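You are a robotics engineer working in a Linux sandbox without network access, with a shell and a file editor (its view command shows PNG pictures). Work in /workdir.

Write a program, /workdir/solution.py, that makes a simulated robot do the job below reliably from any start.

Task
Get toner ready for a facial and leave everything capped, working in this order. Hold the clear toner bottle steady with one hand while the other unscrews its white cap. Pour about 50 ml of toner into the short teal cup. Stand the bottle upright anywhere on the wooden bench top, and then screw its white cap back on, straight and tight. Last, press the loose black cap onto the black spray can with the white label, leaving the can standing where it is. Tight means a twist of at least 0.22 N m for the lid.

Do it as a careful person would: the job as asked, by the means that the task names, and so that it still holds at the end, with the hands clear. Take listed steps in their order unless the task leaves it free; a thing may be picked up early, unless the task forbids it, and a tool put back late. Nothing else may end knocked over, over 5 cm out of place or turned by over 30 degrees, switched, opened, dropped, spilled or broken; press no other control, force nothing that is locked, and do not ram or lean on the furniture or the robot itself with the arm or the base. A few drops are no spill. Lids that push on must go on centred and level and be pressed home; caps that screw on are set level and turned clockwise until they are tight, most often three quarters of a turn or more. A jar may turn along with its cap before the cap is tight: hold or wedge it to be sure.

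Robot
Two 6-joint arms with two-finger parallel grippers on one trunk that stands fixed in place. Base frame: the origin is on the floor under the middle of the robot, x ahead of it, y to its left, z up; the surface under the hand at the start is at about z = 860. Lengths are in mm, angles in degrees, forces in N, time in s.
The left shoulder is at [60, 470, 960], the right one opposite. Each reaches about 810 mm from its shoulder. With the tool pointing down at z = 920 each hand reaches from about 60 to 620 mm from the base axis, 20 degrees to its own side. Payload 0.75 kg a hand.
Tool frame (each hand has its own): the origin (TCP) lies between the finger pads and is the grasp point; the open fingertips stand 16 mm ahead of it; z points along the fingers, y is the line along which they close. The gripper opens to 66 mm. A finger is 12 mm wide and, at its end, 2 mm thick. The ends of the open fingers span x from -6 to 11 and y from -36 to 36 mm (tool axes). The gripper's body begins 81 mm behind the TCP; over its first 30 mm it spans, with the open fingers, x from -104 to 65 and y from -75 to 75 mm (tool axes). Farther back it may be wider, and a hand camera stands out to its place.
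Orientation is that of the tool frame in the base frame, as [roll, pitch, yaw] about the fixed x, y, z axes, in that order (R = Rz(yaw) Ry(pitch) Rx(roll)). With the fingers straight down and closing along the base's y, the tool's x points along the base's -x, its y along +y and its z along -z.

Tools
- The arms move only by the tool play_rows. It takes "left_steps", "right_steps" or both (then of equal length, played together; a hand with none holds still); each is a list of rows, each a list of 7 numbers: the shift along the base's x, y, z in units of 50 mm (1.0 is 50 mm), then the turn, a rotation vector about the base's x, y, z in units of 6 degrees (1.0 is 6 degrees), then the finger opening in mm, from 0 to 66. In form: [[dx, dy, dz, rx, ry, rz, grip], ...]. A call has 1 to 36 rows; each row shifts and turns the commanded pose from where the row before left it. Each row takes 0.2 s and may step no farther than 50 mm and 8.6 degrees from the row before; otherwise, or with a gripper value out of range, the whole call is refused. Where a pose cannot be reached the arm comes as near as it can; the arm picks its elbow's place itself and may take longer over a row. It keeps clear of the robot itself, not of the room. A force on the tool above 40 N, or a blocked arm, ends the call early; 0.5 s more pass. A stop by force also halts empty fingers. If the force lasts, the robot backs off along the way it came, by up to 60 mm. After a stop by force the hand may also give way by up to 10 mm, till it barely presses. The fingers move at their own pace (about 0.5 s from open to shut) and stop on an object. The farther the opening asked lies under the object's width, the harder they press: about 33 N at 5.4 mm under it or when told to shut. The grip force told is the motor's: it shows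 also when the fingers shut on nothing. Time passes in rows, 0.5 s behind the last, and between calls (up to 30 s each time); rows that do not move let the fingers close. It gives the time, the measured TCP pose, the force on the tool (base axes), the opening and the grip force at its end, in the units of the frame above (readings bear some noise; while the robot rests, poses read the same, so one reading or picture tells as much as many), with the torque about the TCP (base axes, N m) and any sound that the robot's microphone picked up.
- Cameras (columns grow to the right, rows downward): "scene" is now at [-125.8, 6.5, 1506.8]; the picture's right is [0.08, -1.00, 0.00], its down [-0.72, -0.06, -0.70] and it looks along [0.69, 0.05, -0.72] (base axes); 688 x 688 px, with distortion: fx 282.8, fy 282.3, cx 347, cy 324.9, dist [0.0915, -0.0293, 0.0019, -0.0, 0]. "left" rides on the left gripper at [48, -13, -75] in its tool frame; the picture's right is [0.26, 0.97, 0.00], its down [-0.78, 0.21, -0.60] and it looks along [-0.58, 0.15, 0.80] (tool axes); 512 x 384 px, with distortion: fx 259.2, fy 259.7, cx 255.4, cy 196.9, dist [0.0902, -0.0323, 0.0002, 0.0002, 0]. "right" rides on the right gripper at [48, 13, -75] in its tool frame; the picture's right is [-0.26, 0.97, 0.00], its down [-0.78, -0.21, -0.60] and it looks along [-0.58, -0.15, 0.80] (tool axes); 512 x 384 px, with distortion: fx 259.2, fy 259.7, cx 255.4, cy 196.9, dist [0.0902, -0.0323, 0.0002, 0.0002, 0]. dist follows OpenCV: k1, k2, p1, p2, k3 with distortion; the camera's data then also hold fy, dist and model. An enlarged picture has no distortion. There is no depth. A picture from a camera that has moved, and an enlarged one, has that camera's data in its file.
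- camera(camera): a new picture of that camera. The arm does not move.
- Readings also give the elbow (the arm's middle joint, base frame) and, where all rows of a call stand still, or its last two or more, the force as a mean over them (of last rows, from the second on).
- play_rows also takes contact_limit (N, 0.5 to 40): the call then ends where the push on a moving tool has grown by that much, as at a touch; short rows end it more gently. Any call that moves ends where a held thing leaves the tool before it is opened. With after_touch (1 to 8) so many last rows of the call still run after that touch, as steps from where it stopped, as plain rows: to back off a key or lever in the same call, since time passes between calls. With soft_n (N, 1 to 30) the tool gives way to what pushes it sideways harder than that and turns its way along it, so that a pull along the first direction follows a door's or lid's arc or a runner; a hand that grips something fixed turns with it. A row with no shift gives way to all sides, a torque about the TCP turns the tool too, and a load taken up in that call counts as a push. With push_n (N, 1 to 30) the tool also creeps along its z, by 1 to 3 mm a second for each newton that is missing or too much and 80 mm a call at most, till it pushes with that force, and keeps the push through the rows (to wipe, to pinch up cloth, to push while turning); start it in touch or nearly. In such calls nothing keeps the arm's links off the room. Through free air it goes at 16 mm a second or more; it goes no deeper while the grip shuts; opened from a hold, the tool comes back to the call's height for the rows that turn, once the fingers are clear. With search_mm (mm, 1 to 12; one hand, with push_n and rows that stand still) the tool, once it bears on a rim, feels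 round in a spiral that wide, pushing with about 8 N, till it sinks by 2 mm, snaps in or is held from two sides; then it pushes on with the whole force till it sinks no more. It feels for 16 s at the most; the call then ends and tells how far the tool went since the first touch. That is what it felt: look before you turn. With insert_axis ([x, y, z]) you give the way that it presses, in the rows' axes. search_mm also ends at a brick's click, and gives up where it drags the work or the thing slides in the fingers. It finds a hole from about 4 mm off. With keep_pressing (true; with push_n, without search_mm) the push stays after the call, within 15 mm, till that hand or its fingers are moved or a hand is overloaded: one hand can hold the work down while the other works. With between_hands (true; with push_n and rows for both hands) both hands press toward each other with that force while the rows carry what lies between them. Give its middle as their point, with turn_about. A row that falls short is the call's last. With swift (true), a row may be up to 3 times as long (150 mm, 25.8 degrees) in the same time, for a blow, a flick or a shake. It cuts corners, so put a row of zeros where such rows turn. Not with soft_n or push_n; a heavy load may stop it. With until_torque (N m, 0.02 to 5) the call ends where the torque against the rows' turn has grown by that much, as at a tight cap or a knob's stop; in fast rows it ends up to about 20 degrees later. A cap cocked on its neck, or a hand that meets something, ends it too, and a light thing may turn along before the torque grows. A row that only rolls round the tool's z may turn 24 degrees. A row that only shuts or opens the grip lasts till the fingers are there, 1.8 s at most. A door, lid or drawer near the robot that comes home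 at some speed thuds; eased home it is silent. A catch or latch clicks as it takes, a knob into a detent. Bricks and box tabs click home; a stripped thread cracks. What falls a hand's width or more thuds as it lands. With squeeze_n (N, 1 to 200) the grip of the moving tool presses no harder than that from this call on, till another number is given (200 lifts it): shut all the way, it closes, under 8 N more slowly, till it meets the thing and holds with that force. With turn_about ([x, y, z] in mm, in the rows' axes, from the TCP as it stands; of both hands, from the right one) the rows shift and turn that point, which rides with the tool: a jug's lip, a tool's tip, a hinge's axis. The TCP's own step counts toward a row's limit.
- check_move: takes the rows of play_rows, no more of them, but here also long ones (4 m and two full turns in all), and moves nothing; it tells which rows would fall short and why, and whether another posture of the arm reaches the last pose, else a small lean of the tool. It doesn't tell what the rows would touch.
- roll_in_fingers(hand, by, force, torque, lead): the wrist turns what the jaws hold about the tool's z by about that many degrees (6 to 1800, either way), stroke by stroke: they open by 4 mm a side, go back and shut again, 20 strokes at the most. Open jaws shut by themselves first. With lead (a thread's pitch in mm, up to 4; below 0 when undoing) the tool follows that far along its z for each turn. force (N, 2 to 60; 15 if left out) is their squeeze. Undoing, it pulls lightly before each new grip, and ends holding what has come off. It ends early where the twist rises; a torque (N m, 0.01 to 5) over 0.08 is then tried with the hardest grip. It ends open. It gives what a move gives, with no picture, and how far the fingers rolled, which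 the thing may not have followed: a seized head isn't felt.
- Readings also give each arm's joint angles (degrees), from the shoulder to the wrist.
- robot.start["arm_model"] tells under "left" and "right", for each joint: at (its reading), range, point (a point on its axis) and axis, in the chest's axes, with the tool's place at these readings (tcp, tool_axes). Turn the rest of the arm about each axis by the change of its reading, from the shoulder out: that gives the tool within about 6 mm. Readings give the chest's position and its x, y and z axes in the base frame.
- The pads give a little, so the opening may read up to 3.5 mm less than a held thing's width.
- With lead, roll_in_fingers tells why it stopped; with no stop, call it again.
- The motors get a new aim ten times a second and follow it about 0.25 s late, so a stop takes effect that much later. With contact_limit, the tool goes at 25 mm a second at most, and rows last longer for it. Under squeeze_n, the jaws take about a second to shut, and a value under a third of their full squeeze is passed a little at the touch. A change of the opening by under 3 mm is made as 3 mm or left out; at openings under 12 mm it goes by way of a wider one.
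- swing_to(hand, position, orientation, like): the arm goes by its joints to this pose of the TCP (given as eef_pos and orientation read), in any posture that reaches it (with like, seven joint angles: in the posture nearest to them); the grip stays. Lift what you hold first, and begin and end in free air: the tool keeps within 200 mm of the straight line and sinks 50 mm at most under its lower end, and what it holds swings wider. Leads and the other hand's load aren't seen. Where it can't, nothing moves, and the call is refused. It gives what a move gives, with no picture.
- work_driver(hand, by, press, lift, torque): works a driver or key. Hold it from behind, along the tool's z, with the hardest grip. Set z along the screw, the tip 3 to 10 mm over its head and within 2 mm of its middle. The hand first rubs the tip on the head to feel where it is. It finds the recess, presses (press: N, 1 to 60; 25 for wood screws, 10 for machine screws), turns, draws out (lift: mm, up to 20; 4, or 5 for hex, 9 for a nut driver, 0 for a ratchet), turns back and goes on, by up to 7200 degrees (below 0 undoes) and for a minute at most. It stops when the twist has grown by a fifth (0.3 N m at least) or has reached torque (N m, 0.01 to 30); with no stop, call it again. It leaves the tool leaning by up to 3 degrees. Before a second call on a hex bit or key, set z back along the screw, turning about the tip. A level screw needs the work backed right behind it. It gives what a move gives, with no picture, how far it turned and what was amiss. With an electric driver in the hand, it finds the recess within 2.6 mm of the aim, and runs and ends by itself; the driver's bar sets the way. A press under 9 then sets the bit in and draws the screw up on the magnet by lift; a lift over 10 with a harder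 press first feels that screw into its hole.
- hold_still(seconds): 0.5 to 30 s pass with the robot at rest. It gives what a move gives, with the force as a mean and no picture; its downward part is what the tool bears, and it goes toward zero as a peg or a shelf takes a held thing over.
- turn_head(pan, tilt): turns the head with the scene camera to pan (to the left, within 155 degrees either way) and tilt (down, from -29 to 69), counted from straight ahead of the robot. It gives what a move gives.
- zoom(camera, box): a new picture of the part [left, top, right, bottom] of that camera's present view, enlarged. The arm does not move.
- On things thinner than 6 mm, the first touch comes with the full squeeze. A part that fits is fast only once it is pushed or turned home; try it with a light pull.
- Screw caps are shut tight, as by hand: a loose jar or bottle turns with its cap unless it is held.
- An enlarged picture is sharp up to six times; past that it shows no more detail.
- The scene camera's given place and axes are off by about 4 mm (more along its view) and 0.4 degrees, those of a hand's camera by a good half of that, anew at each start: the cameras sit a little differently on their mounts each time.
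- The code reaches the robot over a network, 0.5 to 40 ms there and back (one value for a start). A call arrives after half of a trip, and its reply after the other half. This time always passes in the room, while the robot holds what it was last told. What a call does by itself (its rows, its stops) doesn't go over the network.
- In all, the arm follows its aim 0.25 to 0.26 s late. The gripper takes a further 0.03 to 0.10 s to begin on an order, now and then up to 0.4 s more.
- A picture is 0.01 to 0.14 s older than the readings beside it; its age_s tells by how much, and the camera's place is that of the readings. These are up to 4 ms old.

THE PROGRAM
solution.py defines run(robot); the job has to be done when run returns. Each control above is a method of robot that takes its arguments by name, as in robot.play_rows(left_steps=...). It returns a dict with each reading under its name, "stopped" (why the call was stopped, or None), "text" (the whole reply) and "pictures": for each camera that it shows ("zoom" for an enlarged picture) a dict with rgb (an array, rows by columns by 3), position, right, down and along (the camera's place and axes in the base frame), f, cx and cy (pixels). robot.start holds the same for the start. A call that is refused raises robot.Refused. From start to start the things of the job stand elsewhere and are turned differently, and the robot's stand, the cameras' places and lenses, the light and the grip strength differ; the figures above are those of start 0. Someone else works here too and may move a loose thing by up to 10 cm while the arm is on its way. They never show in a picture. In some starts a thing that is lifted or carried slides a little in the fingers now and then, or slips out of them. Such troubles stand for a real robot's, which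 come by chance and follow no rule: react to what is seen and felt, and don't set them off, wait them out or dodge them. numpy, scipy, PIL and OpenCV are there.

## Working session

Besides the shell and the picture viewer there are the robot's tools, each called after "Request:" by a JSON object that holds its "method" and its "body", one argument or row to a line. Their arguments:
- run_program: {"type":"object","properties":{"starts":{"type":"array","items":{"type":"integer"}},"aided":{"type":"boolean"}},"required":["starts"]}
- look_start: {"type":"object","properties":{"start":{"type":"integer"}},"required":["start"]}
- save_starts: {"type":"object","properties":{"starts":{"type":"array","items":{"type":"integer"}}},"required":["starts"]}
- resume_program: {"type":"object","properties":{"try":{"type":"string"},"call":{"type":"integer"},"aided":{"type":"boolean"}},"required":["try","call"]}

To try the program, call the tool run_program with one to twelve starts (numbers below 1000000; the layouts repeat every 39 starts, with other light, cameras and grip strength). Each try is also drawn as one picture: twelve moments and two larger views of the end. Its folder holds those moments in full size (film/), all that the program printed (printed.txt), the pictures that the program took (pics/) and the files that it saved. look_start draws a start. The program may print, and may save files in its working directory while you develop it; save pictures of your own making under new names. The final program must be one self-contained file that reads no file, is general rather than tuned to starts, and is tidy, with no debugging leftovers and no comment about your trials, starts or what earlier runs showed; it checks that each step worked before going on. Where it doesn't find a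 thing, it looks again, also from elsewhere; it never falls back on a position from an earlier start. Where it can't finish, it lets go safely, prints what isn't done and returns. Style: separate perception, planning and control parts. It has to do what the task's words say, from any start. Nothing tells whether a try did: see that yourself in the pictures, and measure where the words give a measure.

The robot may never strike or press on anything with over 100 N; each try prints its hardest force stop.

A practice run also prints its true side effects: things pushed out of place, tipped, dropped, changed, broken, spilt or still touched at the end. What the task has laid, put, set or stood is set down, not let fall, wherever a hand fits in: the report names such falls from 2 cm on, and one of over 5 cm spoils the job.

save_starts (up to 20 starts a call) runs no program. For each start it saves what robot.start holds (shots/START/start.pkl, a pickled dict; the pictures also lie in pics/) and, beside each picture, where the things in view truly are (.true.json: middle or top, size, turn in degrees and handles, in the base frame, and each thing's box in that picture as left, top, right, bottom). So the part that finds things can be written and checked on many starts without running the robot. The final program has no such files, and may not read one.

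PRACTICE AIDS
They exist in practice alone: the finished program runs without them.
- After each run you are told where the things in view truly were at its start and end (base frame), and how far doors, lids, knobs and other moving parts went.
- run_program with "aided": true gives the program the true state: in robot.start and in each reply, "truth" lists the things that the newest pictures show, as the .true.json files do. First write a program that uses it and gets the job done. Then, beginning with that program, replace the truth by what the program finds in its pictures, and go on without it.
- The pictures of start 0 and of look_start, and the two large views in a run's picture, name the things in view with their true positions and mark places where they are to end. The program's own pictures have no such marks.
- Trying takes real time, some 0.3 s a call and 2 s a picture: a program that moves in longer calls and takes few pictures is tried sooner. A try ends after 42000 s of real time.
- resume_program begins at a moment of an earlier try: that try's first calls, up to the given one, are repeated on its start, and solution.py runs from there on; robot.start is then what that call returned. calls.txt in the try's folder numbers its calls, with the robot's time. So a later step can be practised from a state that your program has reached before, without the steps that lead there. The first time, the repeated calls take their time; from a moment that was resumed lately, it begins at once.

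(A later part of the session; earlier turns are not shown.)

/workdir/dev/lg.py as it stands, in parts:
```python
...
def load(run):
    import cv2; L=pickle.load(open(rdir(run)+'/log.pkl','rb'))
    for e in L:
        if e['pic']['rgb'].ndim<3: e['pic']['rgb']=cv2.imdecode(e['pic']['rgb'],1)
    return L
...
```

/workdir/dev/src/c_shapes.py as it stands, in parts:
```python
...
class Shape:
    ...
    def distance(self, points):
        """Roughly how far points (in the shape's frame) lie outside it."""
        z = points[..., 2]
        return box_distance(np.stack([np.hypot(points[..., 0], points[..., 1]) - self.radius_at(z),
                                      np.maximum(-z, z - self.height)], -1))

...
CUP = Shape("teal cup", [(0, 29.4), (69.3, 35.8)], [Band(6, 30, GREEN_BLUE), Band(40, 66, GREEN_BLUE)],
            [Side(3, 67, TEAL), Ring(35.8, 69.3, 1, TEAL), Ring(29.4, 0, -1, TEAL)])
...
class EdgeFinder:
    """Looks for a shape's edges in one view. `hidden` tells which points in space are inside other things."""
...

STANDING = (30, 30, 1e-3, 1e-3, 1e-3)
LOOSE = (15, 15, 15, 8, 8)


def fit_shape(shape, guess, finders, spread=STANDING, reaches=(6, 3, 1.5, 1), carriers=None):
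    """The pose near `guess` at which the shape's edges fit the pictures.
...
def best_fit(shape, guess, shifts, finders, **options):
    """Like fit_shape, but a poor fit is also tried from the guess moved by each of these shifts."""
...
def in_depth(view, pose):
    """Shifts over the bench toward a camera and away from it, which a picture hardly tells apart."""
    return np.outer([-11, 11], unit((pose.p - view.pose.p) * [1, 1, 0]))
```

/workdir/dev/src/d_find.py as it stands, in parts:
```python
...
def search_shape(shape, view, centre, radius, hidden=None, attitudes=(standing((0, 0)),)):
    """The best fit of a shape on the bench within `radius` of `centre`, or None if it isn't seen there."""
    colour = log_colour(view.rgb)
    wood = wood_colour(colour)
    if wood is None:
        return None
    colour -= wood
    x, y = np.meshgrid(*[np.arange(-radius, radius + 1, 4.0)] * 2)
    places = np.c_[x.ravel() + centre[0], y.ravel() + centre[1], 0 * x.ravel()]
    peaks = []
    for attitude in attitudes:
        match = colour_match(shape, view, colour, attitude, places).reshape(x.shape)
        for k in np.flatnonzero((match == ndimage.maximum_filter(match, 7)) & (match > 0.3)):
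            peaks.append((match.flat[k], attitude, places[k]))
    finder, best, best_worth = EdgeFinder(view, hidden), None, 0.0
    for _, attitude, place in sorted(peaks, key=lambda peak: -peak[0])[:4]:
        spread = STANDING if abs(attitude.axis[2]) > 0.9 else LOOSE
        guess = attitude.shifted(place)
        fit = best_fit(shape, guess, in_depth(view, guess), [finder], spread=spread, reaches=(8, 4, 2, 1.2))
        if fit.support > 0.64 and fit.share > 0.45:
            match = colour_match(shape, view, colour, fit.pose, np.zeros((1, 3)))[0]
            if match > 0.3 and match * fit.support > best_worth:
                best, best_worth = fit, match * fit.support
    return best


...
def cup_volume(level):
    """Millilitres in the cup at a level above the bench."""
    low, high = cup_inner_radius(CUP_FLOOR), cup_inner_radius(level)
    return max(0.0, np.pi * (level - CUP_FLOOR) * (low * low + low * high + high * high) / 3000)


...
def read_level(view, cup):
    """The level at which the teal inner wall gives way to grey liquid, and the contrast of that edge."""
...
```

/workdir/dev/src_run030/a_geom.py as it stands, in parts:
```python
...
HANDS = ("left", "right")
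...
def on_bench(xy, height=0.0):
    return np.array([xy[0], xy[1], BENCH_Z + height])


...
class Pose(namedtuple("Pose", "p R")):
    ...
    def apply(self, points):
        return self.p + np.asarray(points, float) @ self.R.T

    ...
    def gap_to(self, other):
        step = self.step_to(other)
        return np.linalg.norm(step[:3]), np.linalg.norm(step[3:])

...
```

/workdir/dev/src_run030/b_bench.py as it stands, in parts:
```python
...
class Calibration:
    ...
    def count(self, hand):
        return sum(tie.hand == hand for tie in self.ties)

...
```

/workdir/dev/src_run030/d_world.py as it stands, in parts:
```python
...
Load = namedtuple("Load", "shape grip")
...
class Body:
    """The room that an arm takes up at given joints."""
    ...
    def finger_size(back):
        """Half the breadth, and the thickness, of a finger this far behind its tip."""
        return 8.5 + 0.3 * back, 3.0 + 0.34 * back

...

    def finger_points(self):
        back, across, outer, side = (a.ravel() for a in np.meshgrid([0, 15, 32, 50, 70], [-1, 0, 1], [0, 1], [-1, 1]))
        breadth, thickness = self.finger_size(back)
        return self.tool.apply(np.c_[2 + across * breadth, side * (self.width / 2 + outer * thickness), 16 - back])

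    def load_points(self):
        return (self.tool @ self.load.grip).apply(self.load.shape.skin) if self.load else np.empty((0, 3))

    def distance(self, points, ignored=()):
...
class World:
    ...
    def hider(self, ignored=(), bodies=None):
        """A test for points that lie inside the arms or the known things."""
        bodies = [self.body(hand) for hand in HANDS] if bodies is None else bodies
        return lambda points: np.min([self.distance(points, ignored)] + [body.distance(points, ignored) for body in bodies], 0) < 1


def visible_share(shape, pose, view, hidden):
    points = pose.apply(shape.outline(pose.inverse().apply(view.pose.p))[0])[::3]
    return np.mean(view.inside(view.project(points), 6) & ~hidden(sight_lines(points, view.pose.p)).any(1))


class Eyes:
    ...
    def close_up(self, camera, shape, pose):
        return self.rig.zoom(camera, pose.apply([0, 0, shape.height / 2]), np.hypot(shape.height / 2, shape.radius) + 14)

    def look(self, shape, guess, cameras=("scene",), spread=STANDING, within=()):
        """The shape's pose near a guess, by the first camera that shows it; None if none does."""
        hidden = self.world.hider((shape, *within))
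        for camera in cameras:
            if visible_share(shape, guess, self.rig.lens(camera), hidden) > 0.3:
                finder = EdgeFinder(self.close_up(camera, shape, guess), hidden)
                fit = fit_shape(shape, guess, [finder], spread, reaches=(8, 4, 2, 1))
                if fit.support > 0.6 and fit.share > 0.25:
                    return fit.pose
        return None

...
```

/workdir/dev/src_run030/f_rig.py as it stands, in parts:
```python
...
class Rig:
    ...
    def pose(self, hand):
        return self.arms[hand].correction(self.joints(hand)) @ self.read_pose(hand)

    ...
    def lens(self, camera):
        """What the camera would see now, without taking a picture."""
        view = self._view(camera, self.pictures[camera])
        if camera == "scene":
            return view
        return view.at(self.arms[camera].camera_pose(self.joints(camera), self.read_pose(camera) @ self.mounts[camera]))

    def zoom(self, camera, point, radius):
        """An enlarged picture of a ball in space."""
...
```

```bash
cd /workdir/dev; cat t26.py; echo ------; cat dv.py; echo -----; cat e22.py; echo ----; cat sm.py; echo; echo ----; cat lv.py; ls; ls ../runs 2>/dev/null | tail -5; ls ..
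```

```text
from sv import *
from truth import start
import time,sys
exec(open('src/f_rig.py').read())
class Fake(Rig):
    def __init__(s,st):
        s.robot=type('R',(),{'start':st}); s.arms={h:Arm(st,h) for h in HANDS}; s.calibration=Calibration(s.arms); s.lenses=dict(st['pictures'])
        s.q={h:np.array([-28,-29,100,0,109,-28.]) for h in HANDS}; s.w=dict.fromkeys(HANDS,66.)
    def joints(s,h): return s.q[h]
    def read_pose(s,h): return s.arms[h].read_pose(s.q[h])
    def width(s,h): return s.w[h]
class Cl:
    def __init__(s,dx,dy):
        s.front=232+dx; s.c=[(596+dx,123+dy,60,140),(610+dx,-20+dy,42,110),(590+dx,190+dy,25,100),(692+dx,-56+dy,55,80),(690+dx,350+dy,60,45)]+[(650+dx,169+32*k+dy,10,55) for k in range(4)]
    def distance(s,p): return np.min([box_distance(np.stack([np.hypot(p[...,0]-x,p[...,1]-y)-r,p[...,2]-860-h],-1)) for x,y,r,h in s.c],0)
def layout(s):
    T=truth0(s); ref={'measuring jug':(596,123),'deodorant can cap':(380,-200),'rinsing beaker':(610,-20),'battery tester':(690,350),'care bench top':(660,70),'cleaning sponge':(545,-730)}
    n=[k for k in ref if k in T][0]; c=T[n].get('centre') or T[n].get('top'); d=np.array(c[:2])-ref[n]
    P={globals()[k]:standing(T[n]['centre']) for n,k in NAMES.items() if n in T}; P.setdefault(CAP,standing(d+(380,-200))); return P,d
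def sim(s,shift=None):
    P,d=layout(s); rig=Fake(start(s)); W=World(rig); W.places=P; W.clutter=Cl(*d); pl=Planner(rig,W); out=[]; park=rig.q['left'].copy()
    if shift: shift(W)
    def go(h,q): way=pl.route(h,q); rig.q[h]=q; return int(rig.arms[h].true_pose(way[1]).p[2]-860)
    def to(h,p): rig.q[h]=rig.arms[h].solve(p,rig.q[h])
    def take(h,S,a):
        go(h,a.joints); to(h,a.tool); W.loads[h]=Load(S,a.tool.inverse()@standing(W.places.pop(S).p,0,a.tool.azimuth)); rig.w[h]=GRASPS[S].width
    def lift(h,d=30): to(h,rig.pose(h).shifted(d*UP))
    def put(h,a): go(h,a.joints); to(h,a.tool); S=W.loads[h].shape; W.places[S]=standing(W.held_pose(h).p); W.loads[h]=None; rig.w[h]=GRASPS[S].opening; return W.places[S].p[:2].round()
    def back(h,d): to(h,backed(rig.pose(h),d))
    def desc(h,a,p): return '%d/%d'%(np.degrees(np.arcsin(-a.tool.axis[2])).round(),(a.tool.azimuth-pl.radial(h,p)+180)%360-180)
    st='take'
    try:
        a=pl.take('left',BOTTLE,(10,20,30,40)); out.append('B'+desc('left',a,a.tool.p)); take('left',BOTTLE,a); lift('left')
        st='spot'; a=pl.work_spot(); w=put('left',a); out.append(f'W{w}'+desc('left',a,a.tool.p))
        back('left',80); st='hold'; take('left',BOTTLE,Approach(*pl.taking('left',BOTTLE,W.places[BOTTLE],a.tool.azimuth,10,-1)[2]))
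        st='turn'; a=pl.turning(w,W.body('left'))[2]; go('right',a.joints); to('right',a.tool); out.append('q6=%d'%rig.q['right'][5]); rig.q['right'][5]=-75
        W.loads['left']=Load(OPEN_BOTTLE,W.loads['left'].grip); W.loads['right']=nominal_load(LID,90); rig.w['right']=28; lift('right',45)
        st='aside'; out.append('L%s'%put('right',pl.put_aside('right'))); back('right',45); rig.w['right']=66
        st='pour'; lift('left'); p=pl.pour(); out.append('P%d/%d h%d'%((p.azimuth-pl.radial('left',p.cup.p)),p.side,p.heights[3])); go('left',p.joints[0])
        st='watch'; q=pl.watch(p); go('right',q); e=rig.lens('right').pose.p-p.cup.p-45*UP; out.append('E%d/%d'%(90-angle_between(e,UP),np.linalg.norm(e))); go('right',park)
        st='spot2'; a=pl.work_spot(); w=put('left',a); out.append(f'W{w}'); back('left',80); take('left',OPEN_BOTTLE,pl.taking('left',OPEN_BOTTLE,W.places[OPEN_BOTTLE],a.tool.azimuth,10,-1)[2])
        st='lid'; take('right',LID,pl.take('right',LID,(90,))); lift('right'); a=pl.lid_azimuth(w); go('right',a.joints); out.append('q6=%d'%a.joints[5])
        W.loads=dict.fromkeys(HANDS); W.places[BOTTLE]=standing(w); rig.w=dict.fromkeys(HANDS,66.); back('left',80); go('right',park); go('left',park)
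        st='cap'; h,a=pl.take_cap(); out.append(h+desc(h,a,a.tool.p)); take(h,CAP,a); lift(h); st='can'; a=pl.cap_over_can(h); go(h,a.joints); out.append(desc(h,a,a.tool.p))
    except (Trouble,TypeError,AttributeError) as e: out.append(f'FAIL {st} {e}'[:70]); out.append({k.name[-6:]:v.p[:2].round().tolist() for k,v in W.places.items()})
    return out
if __name__=='__main__':
    for s in map(int,sys.argv[1:]):
        t=time.time(); print(s,*sim(s),'t%.0f'%(time.time()-t),flush=True)
------
import glob
exec(''.join(open(f).read() for f in sorted(glob.glob('/workdir/dev/src/[a-e]_*.py'))))
from lg import *
np.set_printoptions(suppress=True,linewidth=200,precision=2)
def V(e): return View(e['pic'],Pose(*e['pose']))
def rect(v,base,axis=UP,half=45,lo=-15,hi=165,s=4):
    """picture resampled on the plane through the axis that faces the camera"""
    side=unit(np.cross(base-v.pose.p,axis)); b,a=np.meshgrid(np.arange(hi,lo,-1/s),np.arange(-half,half,1/s),indexing='ij')
    im,ok=v.sample(base+a[...,None]*side+b[...,None]*axis); im[~ok]=0
    n=np.cross(side,axis)
    def to(P):
        d=P-v.pose.p; t=((base-v.pose.p)@n)/(d@n); H=v.pose.p+d*t[...,None]-base
        return np.stack([(H@side+half)*s,(hi-H@axis)*s],-1)
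    return im,to
def rings(im,to,pose,prof,col=(255,0,0),step=6):
    a=np.radians(np.arange(0,360,step))
    for r,z in prof:
        for u,w in to(pose.apply(np.c_[r*np.cos(a),r*np.sin(a),0*a+z])):
            if 0<=u<im.shape[1]-1 and 0<=w<im.shape[0]-1: im[int(round(w)),int(round(u))]=col
def overlay(v,shape,pose,hidden=None,crop=True,size=420,im=None):
    r=EdgeFinder(v,hidden).search(shape,pose,1.5); src=v.rgb
    if r is None: return cv2.resize(src,(size,size))
    uv=v.project(pose.apply(r[0])); c=(uv.min(0)+uv.max(0))/2; h=np.ptp(uv,axis=0).max()*.6; s=size/2/h
    M=np.array([[s,0,size/2-s*c[0]],[0,s,size/2-s*c[1]]]); im=cv2.warpAffine(src,M,(size,size),flags=cv2.INTER_CUBIC)
    for p,f,w in zip(uv,r[2],r[3]):
        if w>.3: cv2.circle(im,tuple(np.round(M@[*f,1]).astype(int).tolist()),1,(0,255,0),-1)
        cv2.circle(im,tuple(np.round(M@[*p,1]).astype(int).tolist()),1,(255,0,0),-1)
    return im
exec(open('/workdir/dev/src/f_rig.py').read())
BY={s.name:s for s in (BOTTLE,OPEN_BOTTLE,LID,CUP,CAN,CAP,CAPPED_CAN)}
class Replay(Rig):
    """rig frozen at log entry e"""
    def __init__(s,d,e):
        st=d['start']; Rig.__init__(s,type('R',(),{'start':st})); s.e=e; s.calibration.scene_error=d['scene']
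        for h in HANDS: s.arms[h].error=d['err'][h]
    def joints(s,h): return s.e['q'][h] if hasattr(s,'e') else Rig.joints(s,h)
    def read_pose(s,h): return s.arms[h].correction(s.joints(h)).inverse()@Pose(*s.e['tool'][h]) if hasattr(s,'e') else Rig.read_pose(s,h)
    def width(s,h): return s.e['w'][h]
def replay(run,i,L=None):
    L=L or load(run); d=pickle.load(open(rdir(run)+'/cal.pkl','rb')); e=L[i]; rig=Replay(d,e); W=World(rig)
    W.places={BY[k]:Pose(*p) for k,p in e['places'].items()}; W.loads={h:l and Load(BY[l[0]],Pose(*l[1])) for h,l in e['loads'].items()}
    C=W.clutter=Clutter([]); C.solid=np.unpackbits(d['solid'])[:np.prod(C.CELLS)].reshape(C.CELLS)>0; C.front=d['front']; C.settle({})
    return rig,W,Planner(rig,W),e
def clutter_pic(W):
    H=(W.clutter.solid*np.arange(1,21)).max(2)[::-1,::-1]; return cv2.resize(cv2.applyColorMap((H*12).astype(np.uint8),cv2.COLORMAP_TURBO)[...,::-1],None,fx=5,fy=5,interpolation=0)
-----
def run(robot):
    job=J[0]=Job(Spy(robot)); rig=job.rig; h='right'; arm=rig.arms[h]; D=[]
    rig.swing('left',job.PARKED); rig.swing(h,np.array([40,-10,90,4,43,100.]))
    for q2 in (90,70,58,50,43,36,30):
        base=np.array([40,50-q2*.7,q2,4,43,100.]); cur=base.copy()
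        try:
            rig.glide(h,np.r_[base[0],min(base[1],rig.joints(h)[1])-1,q2-1,base[3:]],3); rig.glide(h,base,3)
            for d1,d2 in((-1,-1),(1,1),(-1,1),(1,-1)):
                cur=cur+[0,3*d1,3*d2,0,0,0]; rig.play_joints(h,joint_line(rig.joints(h),cur,1.5)); q,l=rig.lead(h)
                D.append((q,l,rig.force(h),rig.reading[h+'_torque'])); say(q2,d1,d2,q[1:3],np.round(l[1:3],2).tolist(),rig.force(h),'%.0f'%np.linalg.norm(rig.force(h)))
        except Stopped as e: say('stop',q2,rig.joints(h))
    pickle.dump((D,robot.start),open('f.pkl','wb'))
----
"""short summary of a batch: python3 sm.py RUN"""
import sys,glob,re,numpy as np
for d in sorted(glob.glob(f'/workdir/runs/{int(sys.argv[1]):03d}_*'),key=lambda d:int(d.split('start')[1])):
    T=re.sub(r'.*None ..stops so far[^,]*, [^,]*N.\]\n','',open(d+'/dbg.txt').read()); Ls=[l.strip() for l in T.split('\n')]
    m=[(float(x[0]),float(x[1])) for x in re.findall(r'measure\(.*-> ([\d.]+) t[\d.]+ tilt([\d.]+)',T)]
    tw=re.findall(r'twist\(right\) -> (\S+)',T); lh=re.findall(r'lid_height\(\) -> (\d+)',T)
    on=[t for v,t in m if v>0]; tr={x['name']:x for x in [eval(l) for l in Ls if l.startswith("{'name")]}
    def rel(a,b):
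        try: return '%s%s t%s'%((np.array(tr[a]['centre'])-tr[b]['centre'])[:2].astype(int).tolist(),tr[a]['foot_top_z'][0]-860,tr[a]['tilt'])
        except KeyError: return '?'
    print(d.split('start')[1],'ml',m and m[-1][0],'tilt',on and (round(on[0]),round(max(on))),'seat',*lh,'tw',*tw[-3:],'strokes',len(re.findall('lid_comes_off',T)),'finds',len(re.findall(r'\] find\(',T)),'snap',T.count('snap'),'lid',rel('lid','toner bottle'),'cap',rel('deodorant can cap','deodorant can'),[l for l in Ls if l.startswith('end')][0].split('[')[0])
    prev=None
    for l in Ls:
        if l.startswith('EXC'):
            k=l.split(' ',2)[2]
            if k!=prev and 'Stopped' not in k: print('      ',l[:140])
            prev=k
        elif l.startswith('!') and 'snap' not in l: print('      ',re.sub(r'stopped in |;.*|.the readings.*','',l)[:110])
        elif not l.startswith('EXC'): prev=None

----
"""python3 lv.py RUN:START FROMCALL TOCALL [regex to drop] -> compact trace"""
import sys,re
from lg import rdir
n=0; out=[]; drop=re.compile(sys.argv[4] if len(sys.argv)>4 else '^$')
for l in open(rdir(sys.argv[1])+'/dbg.txt'):
    l=l.strip(); m=re.match(r'\[(\d+) L',l) or re.match(r'! (\d+)',l)
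    if m: n=int(m[1])
    if not int(sys.argv[2])<=n<=int(sys.argv[3]) or re.search(r"None \['stops so far[^,]*, [^,]*N'\]$",l) or drop.search(l): continue
    l=re.sub(r'look\(([^,]*),.*?\) ->',r'look(\1) ->',l); l=re.sub(r'pour az.*?\]\)','..)',l); l=re.sub(r' +',' ',l).replace('[ ','[').replace('. ',' ')
    m=re.search(r'(twist|measure)\(.*-> (\S+) \S+ (\S+)',l)
    if m: out[-1]+=f' {m[2]}@{m[3]}'
    elif l.startswith('level'): out[-1]+=' c'+l.split()[-1]
    else: out.append(l[:150])
print('\n'.join(out[:70]))
aimlib.py
b0.txt
b1.txt
bm.py
bm2.py
cam.py
dv.py
e0.py
e1.py
e10.py
e11.py
e12.py
e13.py
e14.py
e15.py
e16.py
e17.py
e18.py
e19.py
e2.py
e20.py
e21.py
e22.py
e3.py
e4.py
e5.py
e6.py
e7.py
e8.py
e9.py
finglib.py
first_full_solution.py
hull.npy
lg.py
lib0.py
lv.py
m0.png
m12.png
m24.png
m36.png
mk.sh
mont.py
mv.py
pourlib.py
reg.py
sm.py
src
src_old1
src_run030
st_cal0.pkl
st_can0.pkl
st_half0.pkl
st_held0.pkl
st_off0.pkl
st_oncap0.pkl
st_over0.pkl
st_tilt0.pkl
sv.py
t1.py
t10.py
t11.py
t12.py
t13.py
t14.py
t15.py
t16.py
t17.py
t18.py
t19.py
t2.py
t20.py
t21.py
t22.py
t23.py
t24.py
t25.py
t26.py
t27.py
t28.py
t29.py
t3.py
t30.py
t31.py
t32.py
t33.py
t34.py
t35.py
t36.py
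t4.py
t5.py
t6.py
t7.py
t8.py
t9.py
ties0.pkl
truth.py
v.png
v1.png
030_start7
030_start8
030_start9
031_start4
031_start8
dev
pics
runs
shots
solution.py
start0
```

```bash
cd /workdir/dev; python3 sm.py 30 | cut -c1-190 | head -80
```

```text
1 ml 50.68 tilt (87, 92) seat 139 139 129 129 tw 0.25 0.38 0.37 strokes 1 finds 2 snap 1 lid [0, 0]124.0 t0 cap [0, 0]90.0 t0 end 495 543.3 
       EXC close Trouble('the right hand has missed the white cap')
2 ml 50.42 tilt (82, 88) seat 131 126 tw 0.34 0.42 0.46 strokes 1 finds 12 snap 2 lid [0, 0]124.0 t0 cap [43, -166]0.0 t0 end 942 1238.6 
       EXC find Trouble('the black cap is not to be found')
       EXC take Trouble('the left arm cannot follow its path')
       ! 411 play_rows row 8 (left hand): the held thing left the tool
       ! 574 play_rows row 2 (right hand): the force on the tool passed its limit at 40 N 
       ! 602 play_rows row 2 (right hand): the force on the tool passed its limit at 40 N 
       EXC cap_can Trouble('the black cap does not snap onto the can')
       EXC cap_can Trouble('the black cap does not snap onto the can')
       EXC find Trouble('the black cap is not to be found')
       EXC find Trouble('the black cap is not to be found')
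3 ml 64.61 tilt (68, 97) seat 137 137 132 129 tw 0.28 0.35 0.43 strokes 1 finds 2 snap 1 lid [0, 0]124.0 t0 cap [0, 0]90.0 t0 end 502 551.7 
       ! 150 play_rows row 5 (left hand): the held thing left the tool
       EXC run_toner Trouble("the toner's level is lost from view")
4 ml 50.15 tilt (82, 87) seat tw strokes 1 finds 0 snap 0 lid [-196, -663]0.0 t0 cap [16, -162]0.0 t0 end 273 314.9 
       ! 252 play_rows row 2 (right hand): the force on the tool passed its limit at 40 N 
       ! 253 play_rows row 3 (right hand): the force on the tool passed its limit at 40 N 
       ! 254 play_rows row 3 (right hand): the force on the tool passed its limit at 40 N 
       ! 255 play_rows row 3 (right hand): the force on the tool passed its limit at 40 N 
5 ml 53.85 tilt (83, 88) seat 138 138 132 126 tw 0.30 0.37 0.41 strokes 1 finds 3 snap 1 lid [0, 0]124.0 t0 cap [0, 0]90.0 t0 end 478 549.1 
       ! 141 play_rows row 5 (left hand): the held thing left the tool
       ! 298 play_rows row 2 (right hand): the force on the tool passed its limit at 40 N 
       ! 299 play_rows row 4 (right hand): the force on the tool passed its limit at 40 N 
6 ml 49.63 tilt (93, 93) seat 137 137 137 137 138 138 136 136 133 127 tw 0.33 0.38 0.40 strokes 1 finds 1 snap 2 lid [0, 0]124.0 t0 cap [0, 0]90.0 t0 end 655 719.9 
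       ! 466 play_rows row 3 (right hand): the force on the tool passed its limit at 40 N 
       ! 494 play_rows row 3 (right hand): the force on the tool passed its limit at 40 N 
       EXC cap_can Trouble('there is no room to get at the spray can')
       ! 552 play_rows row 3 (right hand): the force on the tool passed its limit at 40 N 
       ! 582 play_rows row 4 (right hand): the force on the tool passed its limit at 40 N 
       ! 605 play_rows row 3 (right hand): the force on the tool passed its limit at 40 N 
       EXC cap_can Trouble('the black cap does not snap onto the can')
7 ml 50.94 tilt (85, 89) seat 140 140 138 138 131 128 tw 0.32 0.39 0.42 strokes 1 finds 14 snap 1 lid [0, 0]124.0 t0 cap [-118, -195]0.0 t0 end 739 706.6 
       ! 457 play_rows row 2 (right hand): the force on the tool passed its limit at 40 N 
       ! 486 play_rows row 2 (right hand): the force on the tool passed its limit at 40 N 
       EXC cap_can Trouble('the black cap does not snap onto the can')
       EXC take Trouble('things keep moving')
       EXC take Trouble('things keep moving')
       EXC take Trouble('things keep moving')
8 ml 50.42 tilt (85, 90) seat 138 138 131 127 tw 0.32 0.39 0.40 strokes 1 finds 0 snap 1 lid [0, 0]124.0 t0 cap [0, 0]90.0 t0 end 436 506.4 
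9 ml 54.65 tilt (90, 90) seat 141 141 140 140 140 140 138 138 131 128 tw 0.30 0.37 0.40 strokes 1 finds 0 snap 0 lid [0, 0]124.0 t0 cap [69, 19]0.0 t0 end 451 469.7 
       EXC take Trouble('there is no room to get at the black cap')
       EXC take Trouble('there is no room to get at the black cap')
       EXC take Trouble('there is no room to get at the black cap')
       EXC take Trouble('there is no room to get at the black cap')
10 ml 51.47 tilt (85, 90) seat 133 126 tw 0.31 0.35 0.42 strokes 1 finds 0 snap 1 lid [0, 0]124.0 t0 cap [0, 0]90.0 t0 end 394 451.6 
11 ml 53.59 tilt (89, 94) seat 140 140 129 129 tw 0.26 0.35 0.36 strokes 1 finds 1 snap 1 lid [0, 0]124.0 t0 cap [0, 0]90.0 t0 end 463 492.6 
12 ml [] tilt [] seat tw strokes 0 finds 0 snap 0 lid [0, 0]123.0 t0 cap [-52, -211]0.0 t0 end 69 97.6 
       EXC steadying KeyError(<<run_path>.Shape object at 0x7f67811f9160>)
```

```bash
cd /workdir/dev; for s in 1 3 4 5 6 8 10 11 12; do echo "== $s"; grep -E "take_cap|press_cap|cap_over_can" ../runs/030_start$s/dbg.txt | grep -v EXC | head -4 | sed 's/  */ /g' | cut -c1-170; done; cat sv.py truth.py lg.py | head -70
```

```text
== 1
 L174 take_cap() -> right q[ 41. 5. 110. -1. 36. 1.] [ 431. -145.6 34. ] az41 
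 L178 cap_over_can(right) -> right q[43. 27. 59. -1. 65. 1.] [491.5 -70.7 125.6] az43 
 L182 press_cap(right,[489.5 -72. 125.1]) -> True right [488.7 -70.9 124.1] F[-6.1 -6.9 -4.6] w42.1 ff32.5 
== 3
 L184 take_cap() -> right q[ 54. 0. 116. -25. 38. 45.] [ 378.4 -150.1 34. ] az25 
 L188 cap_over_can(right) -> right q[48. 23. 65. -3. 62. 2.] [455.4 -55.8 127.2] az46 
 L192 press_cap(right,[453.6 -57.5 127.2]) -> True right [453.7 -57.9 127.2] F[-1.5 -0.8 -1.3] w42.1 ff30.5 
== 4
== 5
 L185 take_cap() -> right q[ 51. -1. 117. -16. 38. 44.] [ 383.1 -155.2 34. ] az24 
 L189 cap_over_can(right) -> right q[50. 33. 48. 6. 68. 2.] [441.2 13.4 126.2] az52 
 L193 press_cap(right,[439.1 11.2 125.3]) -> True right [439.6 11.2 124.4] F[-7.8 -9. -5.4] w42.7 ff32.9 
== 6
 L152 take_cap() -> right q[ 23. 28. 89. 53. 70. -108.] [434.2 -97.7 34. ] az-255 
 L157 cap_over_can(right) -> right q[52. 51. 26. -5. 55. 1.] [508. 84.4 124.5] az51 
 L160 press_cap(right,[507.7 83.1 123.5]) -> False right [507.6 83.2 118.4] F[4.7 6.3 2.4] w41.8 ff31.8 
 L163 cap_over_can(right) -> right q[52. 49. 32. -5. 49. 1.] [510. 86.5 120.8] az51 
== 8
 L148 take_cap() -> right q[ 39. -3. 116. 2. 47. -2.] [ 384.8 -198.6 34. ] az40 
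 L153 cap_over_can(right) -> right q[59. 11. 80. 2. 67. -2.] [310. -37.3 128.3] az60 
 L157 press_cap(right,[310.3 -37.2 128.5]) -> True right [310.7 -37.2 127.8] F[2.6 2.5 0. ] w42.1 ff32.4 
== 10
 L145 take_cap() -> right q[ 34. 2. 114. 28. 44. -57.] [ 381. -152.6 34. ] az75 
 L150 cap_over_can(right) -> right q[ 64. 27. 59. -12. 66. 27.] [352.1 32.3 123.3] az40 
 L154 press_cap(right,[351.2 31.2 124. ]) -> True right [350.7 31.7 123.2] F[ 0. 3.1 -0.2] w42.8 ff32.8 
== 11
 L154 take_cap() -> left q[62. 35. 65. -2. 49. -2.] [379.7 -97.2 34. ] az-61 
 L167 cap_over_can(left) -> left q[46. 25. 64. -2. 60. -2.] [472.8 63.9 122.8] az-45 
 L171 press_cap(left,[470.8 65.4 124.2]) -> True left [471.2 65.2 120.7] F[ 6.9 -7.2 5.7] w42.2 ff32.7 
== 12
from dv import *
from truth import truth as truth0
STARTS=[1,4,5,7,10,13,16,19,22,27,31,36]
NAMES={'toner bottle':'BOTTLE','mixing cup':'CUP','deodorant can':'CAN','deodorant can cap':'CAP'}
def survey(s):
    d=pickle.load(open(rdir(f'27:{s}')+'/cal.pkl','rb')); L=load(f'27:{s}'); arms={h:Arm(d['start'],h) for h in HANDS}
    for h in HANDS: arms[h].error=d['err'][h]
    C=Calibration(arms); C.scene_error=d['scene']
    scene=[C.scene_view(e['pic']) for e in L if e['cam']=='scene_zoom']
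    hand=[C.hand_view(e['cam'],j,e['pic']) for e,j in zip([e for e in L if e['cam'] in HANDS],d['J'])]
    return scene[:8],hand,scene[8:],arms,d['truth']
import json,pickle,glob,os
def truth(s):
    T={}
    for c in ['scene','left','right']:
        for t in json.load(open(f'/workdir/shots/{s}/pics/000_{c}.true.json'))['things']:
            T.setdefault(t['name'],t)
    return T
def start(s): return pickle.load(open(f'/workdir/shots/{s}/start.pkl','rb'))
import sys,pickle,glob
from PIL import Image, ImageDraw
def rdir(run):
    a=str(run).split(':'); return sorted(glob.glob(f'/workdir/runs/{int(a[0]):03d}_'+(f'start{a[1]}' if len(a)>1 else '*')))[0]
def load(run):
    import cv2; L=pickle.load(open(rdir(run)+'/log.pkl','rb'))
    for e in L:
        if e['pic']['rgb'].ndim<3: e['pic']['rgb']=cv2.imdecode(e['pic']['rgb'],1)
    return L
def montage(ims,labels,cols,size=None,out='/workdir/dev/v.png'):
    ims=[Image.fromarray(i).convert('RGB') for i in ims]
    if size: ims=[im.resize((size,int(im.height*size/im.width)),Image.LANCZOS) for im in ims]
    w=max(i.width for i in ims); rows=[ims[k:k+cols] for k in range(0,len(ims),cols)]
    W=Image.new('RGB',(w*min(cols,len(ims)),sum(max(i.height for i in r) for r in rows))); y=0;k=0
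    for r in rows:
        for j,im in enumerate(r):
            ImageDraw.Draw(im).text((3,3),str(labels[k]),fill=(255,0,0)); W.paste(im,(j*w,y)); k+=1
        y+=max(i.height for i in r)
    W.save(out)
if __name__=='__main__':
    L=load(sys.argv[1])
    if len(sys.argv)==2:
        print(' '.join(f"{i}:{e['cam']}:{e['tag']}" for i,e in enumerate(L)))
    else:
        idx=[int(x) for x in sys.argv[4:]]
        montage([L[i]['pic']['rgb'] for i in idx],[f"{i} {L[i]['tag']}" for i in idx],int(sys.argv[2]),int(sys.argv[3]) or None)
```

```bash
cd /workdir/dev; python3 - <<'EOF'
import re
def sub(f,a,b,n=1):
    s=open(f).read(); assert s.count(a)>=1,(f,a[:60]); assert n!=1 or s.count(a)==1,(f,a[:60],s.count(a)); open(f,'w').write(s.replace(a,b))
f='src/d_find.py'
sub(f,"fit.support > 0.64 and","fit.support > 0.74 and")
f='src/d_world.py'
sub(f,'''    def finger_points(self):
        back, across, outer, side = (a.ravel() for a in np.meshgrid([0, 15, 32, 50, 70], [-1, 0, 1], [0, 1], [-1, 1]))
        breadth, thickness = self.finger_size(back)
        return self.tool.apply(np.c_[2 + across * breadth, side * (self.width / 2 + outer * thickness), 16 - back])

    def load_points(self):
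        return (self.tool @ self.load.grip).apply(self.load.shape.skin) if self.load else np.empty((0, 3))
''','''    @classmethod
    def tips(cls, width, load):
        """Points on the fingers and on what they hold, in the tool's frame."""
        back, across, outer, side = (a.ravel() for a in np.meshgrid([0, 15, 32, 50, 70], [-1, 0, 1], [0, 1], [-1, 1]))
        breadth, thickness = cls.finger_size(back)
        fingers = np.c_[2 + across * breadth, side * (width / 2 + outer * thickness), 16 - back]
        return np.r_[fingers, load.grip.apply(load.shape.skin)] if load else fingers
''')
s=open(f).read()
i=s.index('    def look(self, shape')
s=s[:i]+'''    def shows(self, shape):
        """Whether a thing's last place is in plain view of the scene camera."""
        return visible_share(shape, self.world.places[shape], self.rig.lens("scene"), self.world.hider((shape,))) > 0.45

    def look(self, shape, guess, within=()):
        """The pose of a thing that stands near a guess, by the first camera that shows it; None if none does."""
        hidden = self.world.hider((shape, *within))
        for camera in ("scene", *HANDS):
            if visible_share(shape, guess, self.rig.lens(camera), hidden) > 0.3:
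                view = self.close_up(camera, shape, guess)
                fit = best_fit(shape, guess, in_depth(view, guess), [EdgeFinder(view, hidden)], reaches=(8, 4, 2, 1))
                if fit.support > 0.68 and fit.share > 0.25:
                    return fit.pose
        return None

    def look_at_part(self, shape, guess, wholes, spread=(6, 6, 0.5, 0.7, 0.7)):
        """The pose of a part that sits on one of the `wholes`, or None if the scene camera doesn't show it there."""
        view, hidden = self.close_up("scene", shape, guess), self.world.hider((shape, *wholes))
        fit = fit_shape(shape, guess, [EdgeFinder(view, hidden)], spread, reaches=(8, 4, 2, 1))
        return fit.pose if fit.support > 0.6 and fit.share > 0.25 else None

    def search(self, shape, views, centres, radius=145):
        """The likeliest pose of a shape in these views, or None."""
        hidden = self.world.hider((shape,))
        fits = [search_shape(shape, view, centre, radius, hidden) for view, centre in zip(views, centres)]
        fits = [fit for fit in fits if fit and self.world.distance(fit.pose.apply([0, 0, shape.height / 2]), (shape,)) > 8]
        return max(fits, key=lambda fit: fit.support * min(fit.share, 0.7)).pose if fits else None

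    def search_around(self, shape, point):
        return self.search(shape, [self.rig.zoom("scene", on_bench(point, shape.height / 2), 190)], [point])

    def doubtful(self, skipped):
        """The things on the bench that are in plain view of the scene camera, but not where they were."""
        places = {shape: place for shape, place in self.world.places.items() if shape not in skipped and self.shows(shape)}
        if not places:
            return []
        middles = np.array([place.apply([0, 0, shape.height / 2]) for shape, place in places.items()])
        centre = (middles.min(0) + middles.max(0)) / 2
        view = self.rig.zoom("scene", centre, np.linalg.norm(middles - centre, axis=1).max() + 90)
        fits = {shape: fit_shape(shape, place, [EdgeFinder(view, self.world.hider((shape,)))], FIXED, reaches=(4, 2, 1.5))
                for shape, place in places.items()}
        return [shape for shape, fit in fits.items() if fit.support < 0.6 or fit.pose.gap_to(places[shape])[0] > 5]

    def check_grip(self, hand, cameras=("scene",), spread=SLIDE, slides=(-10, -20)):
        """Measures anew how the held thing sits in the fingers; tells whether it was seen."""
        shape, grip = self.world.loads[hand]
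        tool, hidden = self.rig.pose(hand), self.world.hider((shape,))
        finders = [EdgeFinder(self.close_up(camera, shape, tool @ grip), hidden) for camera in cameras
                   if visible_share(shape, tool @ grip, self.rig.lens(camera), hidden) > 0.2]
        fit = best_fit(shape, grip, [slide * grip.axis for slide in slides if abs(slide) < shape.height / 3], finders,
                       spread=spread, reaches=(10, 5, 2.5, 1.5, 1), carriers=[tool] * len(finders))
        if fit.support > 0.5:
            self.world.loads[hand] = Load(shape, fit.pose)
        return fit.support > 0.5

    def volume(self, camera, cup):
        """Millilitres in the cup (0 if no liquid shows) and its pose in this view; None if it has gone."""
        view = self.close_up(camera, CUP, cup)
        fit = fit_shape(CUP, cup, [EdgeFinder(view, self.world.hider((CUP,)))], (8, 8, 3, 0.3, 0.3))
        if fit.support < 0.5:
            return None
        level, contrast = read_level(view, fit.pose)
        return cup_volume(level) if contrast > 0.38 else 0.0, fit.pose


'''
open(f,'w').write(s)
sub('src/c_shapes.py',"STANDING = (30, 30, 1e-3, 1e-3, 1e-3)\n","STANDING = (30, 30, 1e-3, 1e-3, 1e-3)\nFIXED = (0.4, 0.4, 1e-3, 1e-3, 1e-3)\n")
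EOF
cat t34.py; grep -h "^ *level" ../runs/030_start*/dbg.txt | awk '{l=$2; c=$4; k=(l>12)?"hi":"lo"; print k, int(c*20)/20}' | sort | uniq -c | tr '\n' ';'
```

```text
from dv import *
import sys
ims=[];lab=[]
for run,i in eval(sys.argv[1]):
    L=load(run); rig,W,pl,e=replay(run,i,L); v=V(e); h=[h for h in HANDS[::-1] if W.loads[h]][0]; S,g=W.loads[h]; hid=W.hider((S,)); tool=rig.pose(h)
    f=fit_shape(S,g,[EdgeFinder(v,hid)],Eyes.SLIDE,(10,5,2.5,1.5,1),[tool])
    ims.append(overlay(v,S,tool@f.pose,hid,size=260)); lab.append(f'{run} {i} s{f.support:.2f} sh{f.share:.2f}'); print(lab[-1],e['cam'],e['tag'],g.p,f.pose.p)
montage(ims,lab,5)
     60 hi 0;     35 hi 0.05;     12 hi 0.1;      9 hi 0.15;      4 hi 0.2;      5 hi 0.3;      2 hi 0.35;      3 hi 0.4;      8 hi 0.45;     25 hi 0.5;     39 hi 0.55;     33 hi 0.6;     60 hi 0.65;      7 hi 0.7;      4 hi 0.75;      2 hi 0.85;      3 hi 0.9;      1 hi 0.95;      9 lo 0;      2 lo 0.05;     82 lo 0.1;     99 lo 0.15;     36 lo 0.2;      3 lo 0.25;      4 lo 0.3;      6 lo 0.35;      7 lo 0.4;      5 lo 0.45;      9 lo 0.5;     11 lo 0.55;      5 lo 0.6;      1 lo 0.65;
```

```bash
cd /workdir/dev; for s in 1 2 3 5 6 7 8 9 10 11; do python3 - $s <<'EOF'
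import sys,re
T=open(f'/workdir/runs/030_start{sys.argv[1]}/dbg.txt').read()
q=[(float(a),float(b)) for a,b in re.findall(r'twist\(right\) -> (\S+) q6 (\S+)',T)]
tot=150; prev=None
for t,a in q:
    if prev is not None and abs(a-prev)<20: tot+=abs(a-prev)
    else: tot+=6
    prev=a
print(sys.argv[1],len(q),'total turn',round(tot),'first twist>0.15 at',[round(x[0],2) for x in q[-8:]])
EOF
done
```

```text
1 12 total turn 260 first twist>0.15 at [0.05, 0.05, 0.06, 0.07, 0.23, 0.25, 0.38, 0.37]
2 15 total turn 277 first twist>0.15 at [0.07, 0.08, 0.06, 0.23, 0.36, 0.34, 0.42, 0.46]
3 13 total turn 263 first twist>0.15 at [0.08, 0.07, 0.09, 0.23, 0.27, 0.28, 0.35, 0.43]
5 13 total turn 263 first twist>0.15 at [0.06, 0.07, 0.06, 0.22, 0.25, 0.3, 0.37, 0.41]
6 13 total turn 263 first twist>0.15 at [0.04, 0.05, 0.09, 0.24, 0.2, 0.33, 0.38, 0.4]
7 13 total turn 263 first twist>0.15 at [0.06, 0.06, 0.09, 0.2, 0.29, 0.32, 0.39, 0.42]
8 13 total turn 263 first twist>0.15 at [0.08, 0.06, 0.05, 0.04, 0.24, 0.32, 0.39, 0.4]
9 31 total turn 455 first twist>0.15 at [0.06, 0.05, 0.01, 0.09, 0.26, 0.3, 0.37, 0.4]
10 13 total turn 264 first twist>0.15 at [0.09, 0.06, 0.09, 0.07, 0.31, 0.31, 0.35, 0.42]
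11 12 total turn 260 first twist>0.15 at [0.07, 0.09, 0.05, 0.11, 0.06, 0.26, 0.35, 0.36]
```

```bash
cd /workdir/dev; grep -n "def " src/d_world.py | cut -c1-120; grep -n "FIXED" src/*.py | cut -c1-120; grep -n "0.74" src/d_find.py
```

```text
9:def box_skin(box):
23:    def __init__(self, arm, q, width, load=None):
29:    def finger_size(back):
33:    def balls(self):
39:    def tips(cls, width, load):
46:    def distance(self, points, ignored=()):
64:    def __init__(self, rig):
70:    def body(self, hand):
73:    def held_pose(self, hand):
76:    def distance(self, points, ignored=()):
81:    def hider(self, ignored=(), bodies=None):
87:def visible_share(shape, pose, view, hidden):
98:    def __init__(self, rig, world):
101:    def tiles(self):
104:    def close_up(self, camera, shape, pose):
107:    def shows(self, shape):
111:    def look(self, shape, guess, within=()):
122:    def look_at_part(self, shape, guess, wholes, spread=(6, 6, 0.5, 0.7, 0.7)):
128:    def search(self, shape, views, centres, radius=145):
135:    def search_around(self, shape, point):
138:    def doubtful(self, skipped):
150:    def check_grip(self, hand, cameras=("scene",), spread=SLIDE, slides=(-10, -20)):
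162:    def volume(self, camera, cup):
src/c_shapes.py:151:FIXED = (0.4, 0.4, 1e-3, 1e-3, 1e-3)
src/d_world.py:146:        fits = {shape: fit_shape(shape, place, [EdgeFinder(view, self.world.hider((shape,)))], FIXED,
39:        if fit.support > 0.74 and fit.share > 0.45:
```

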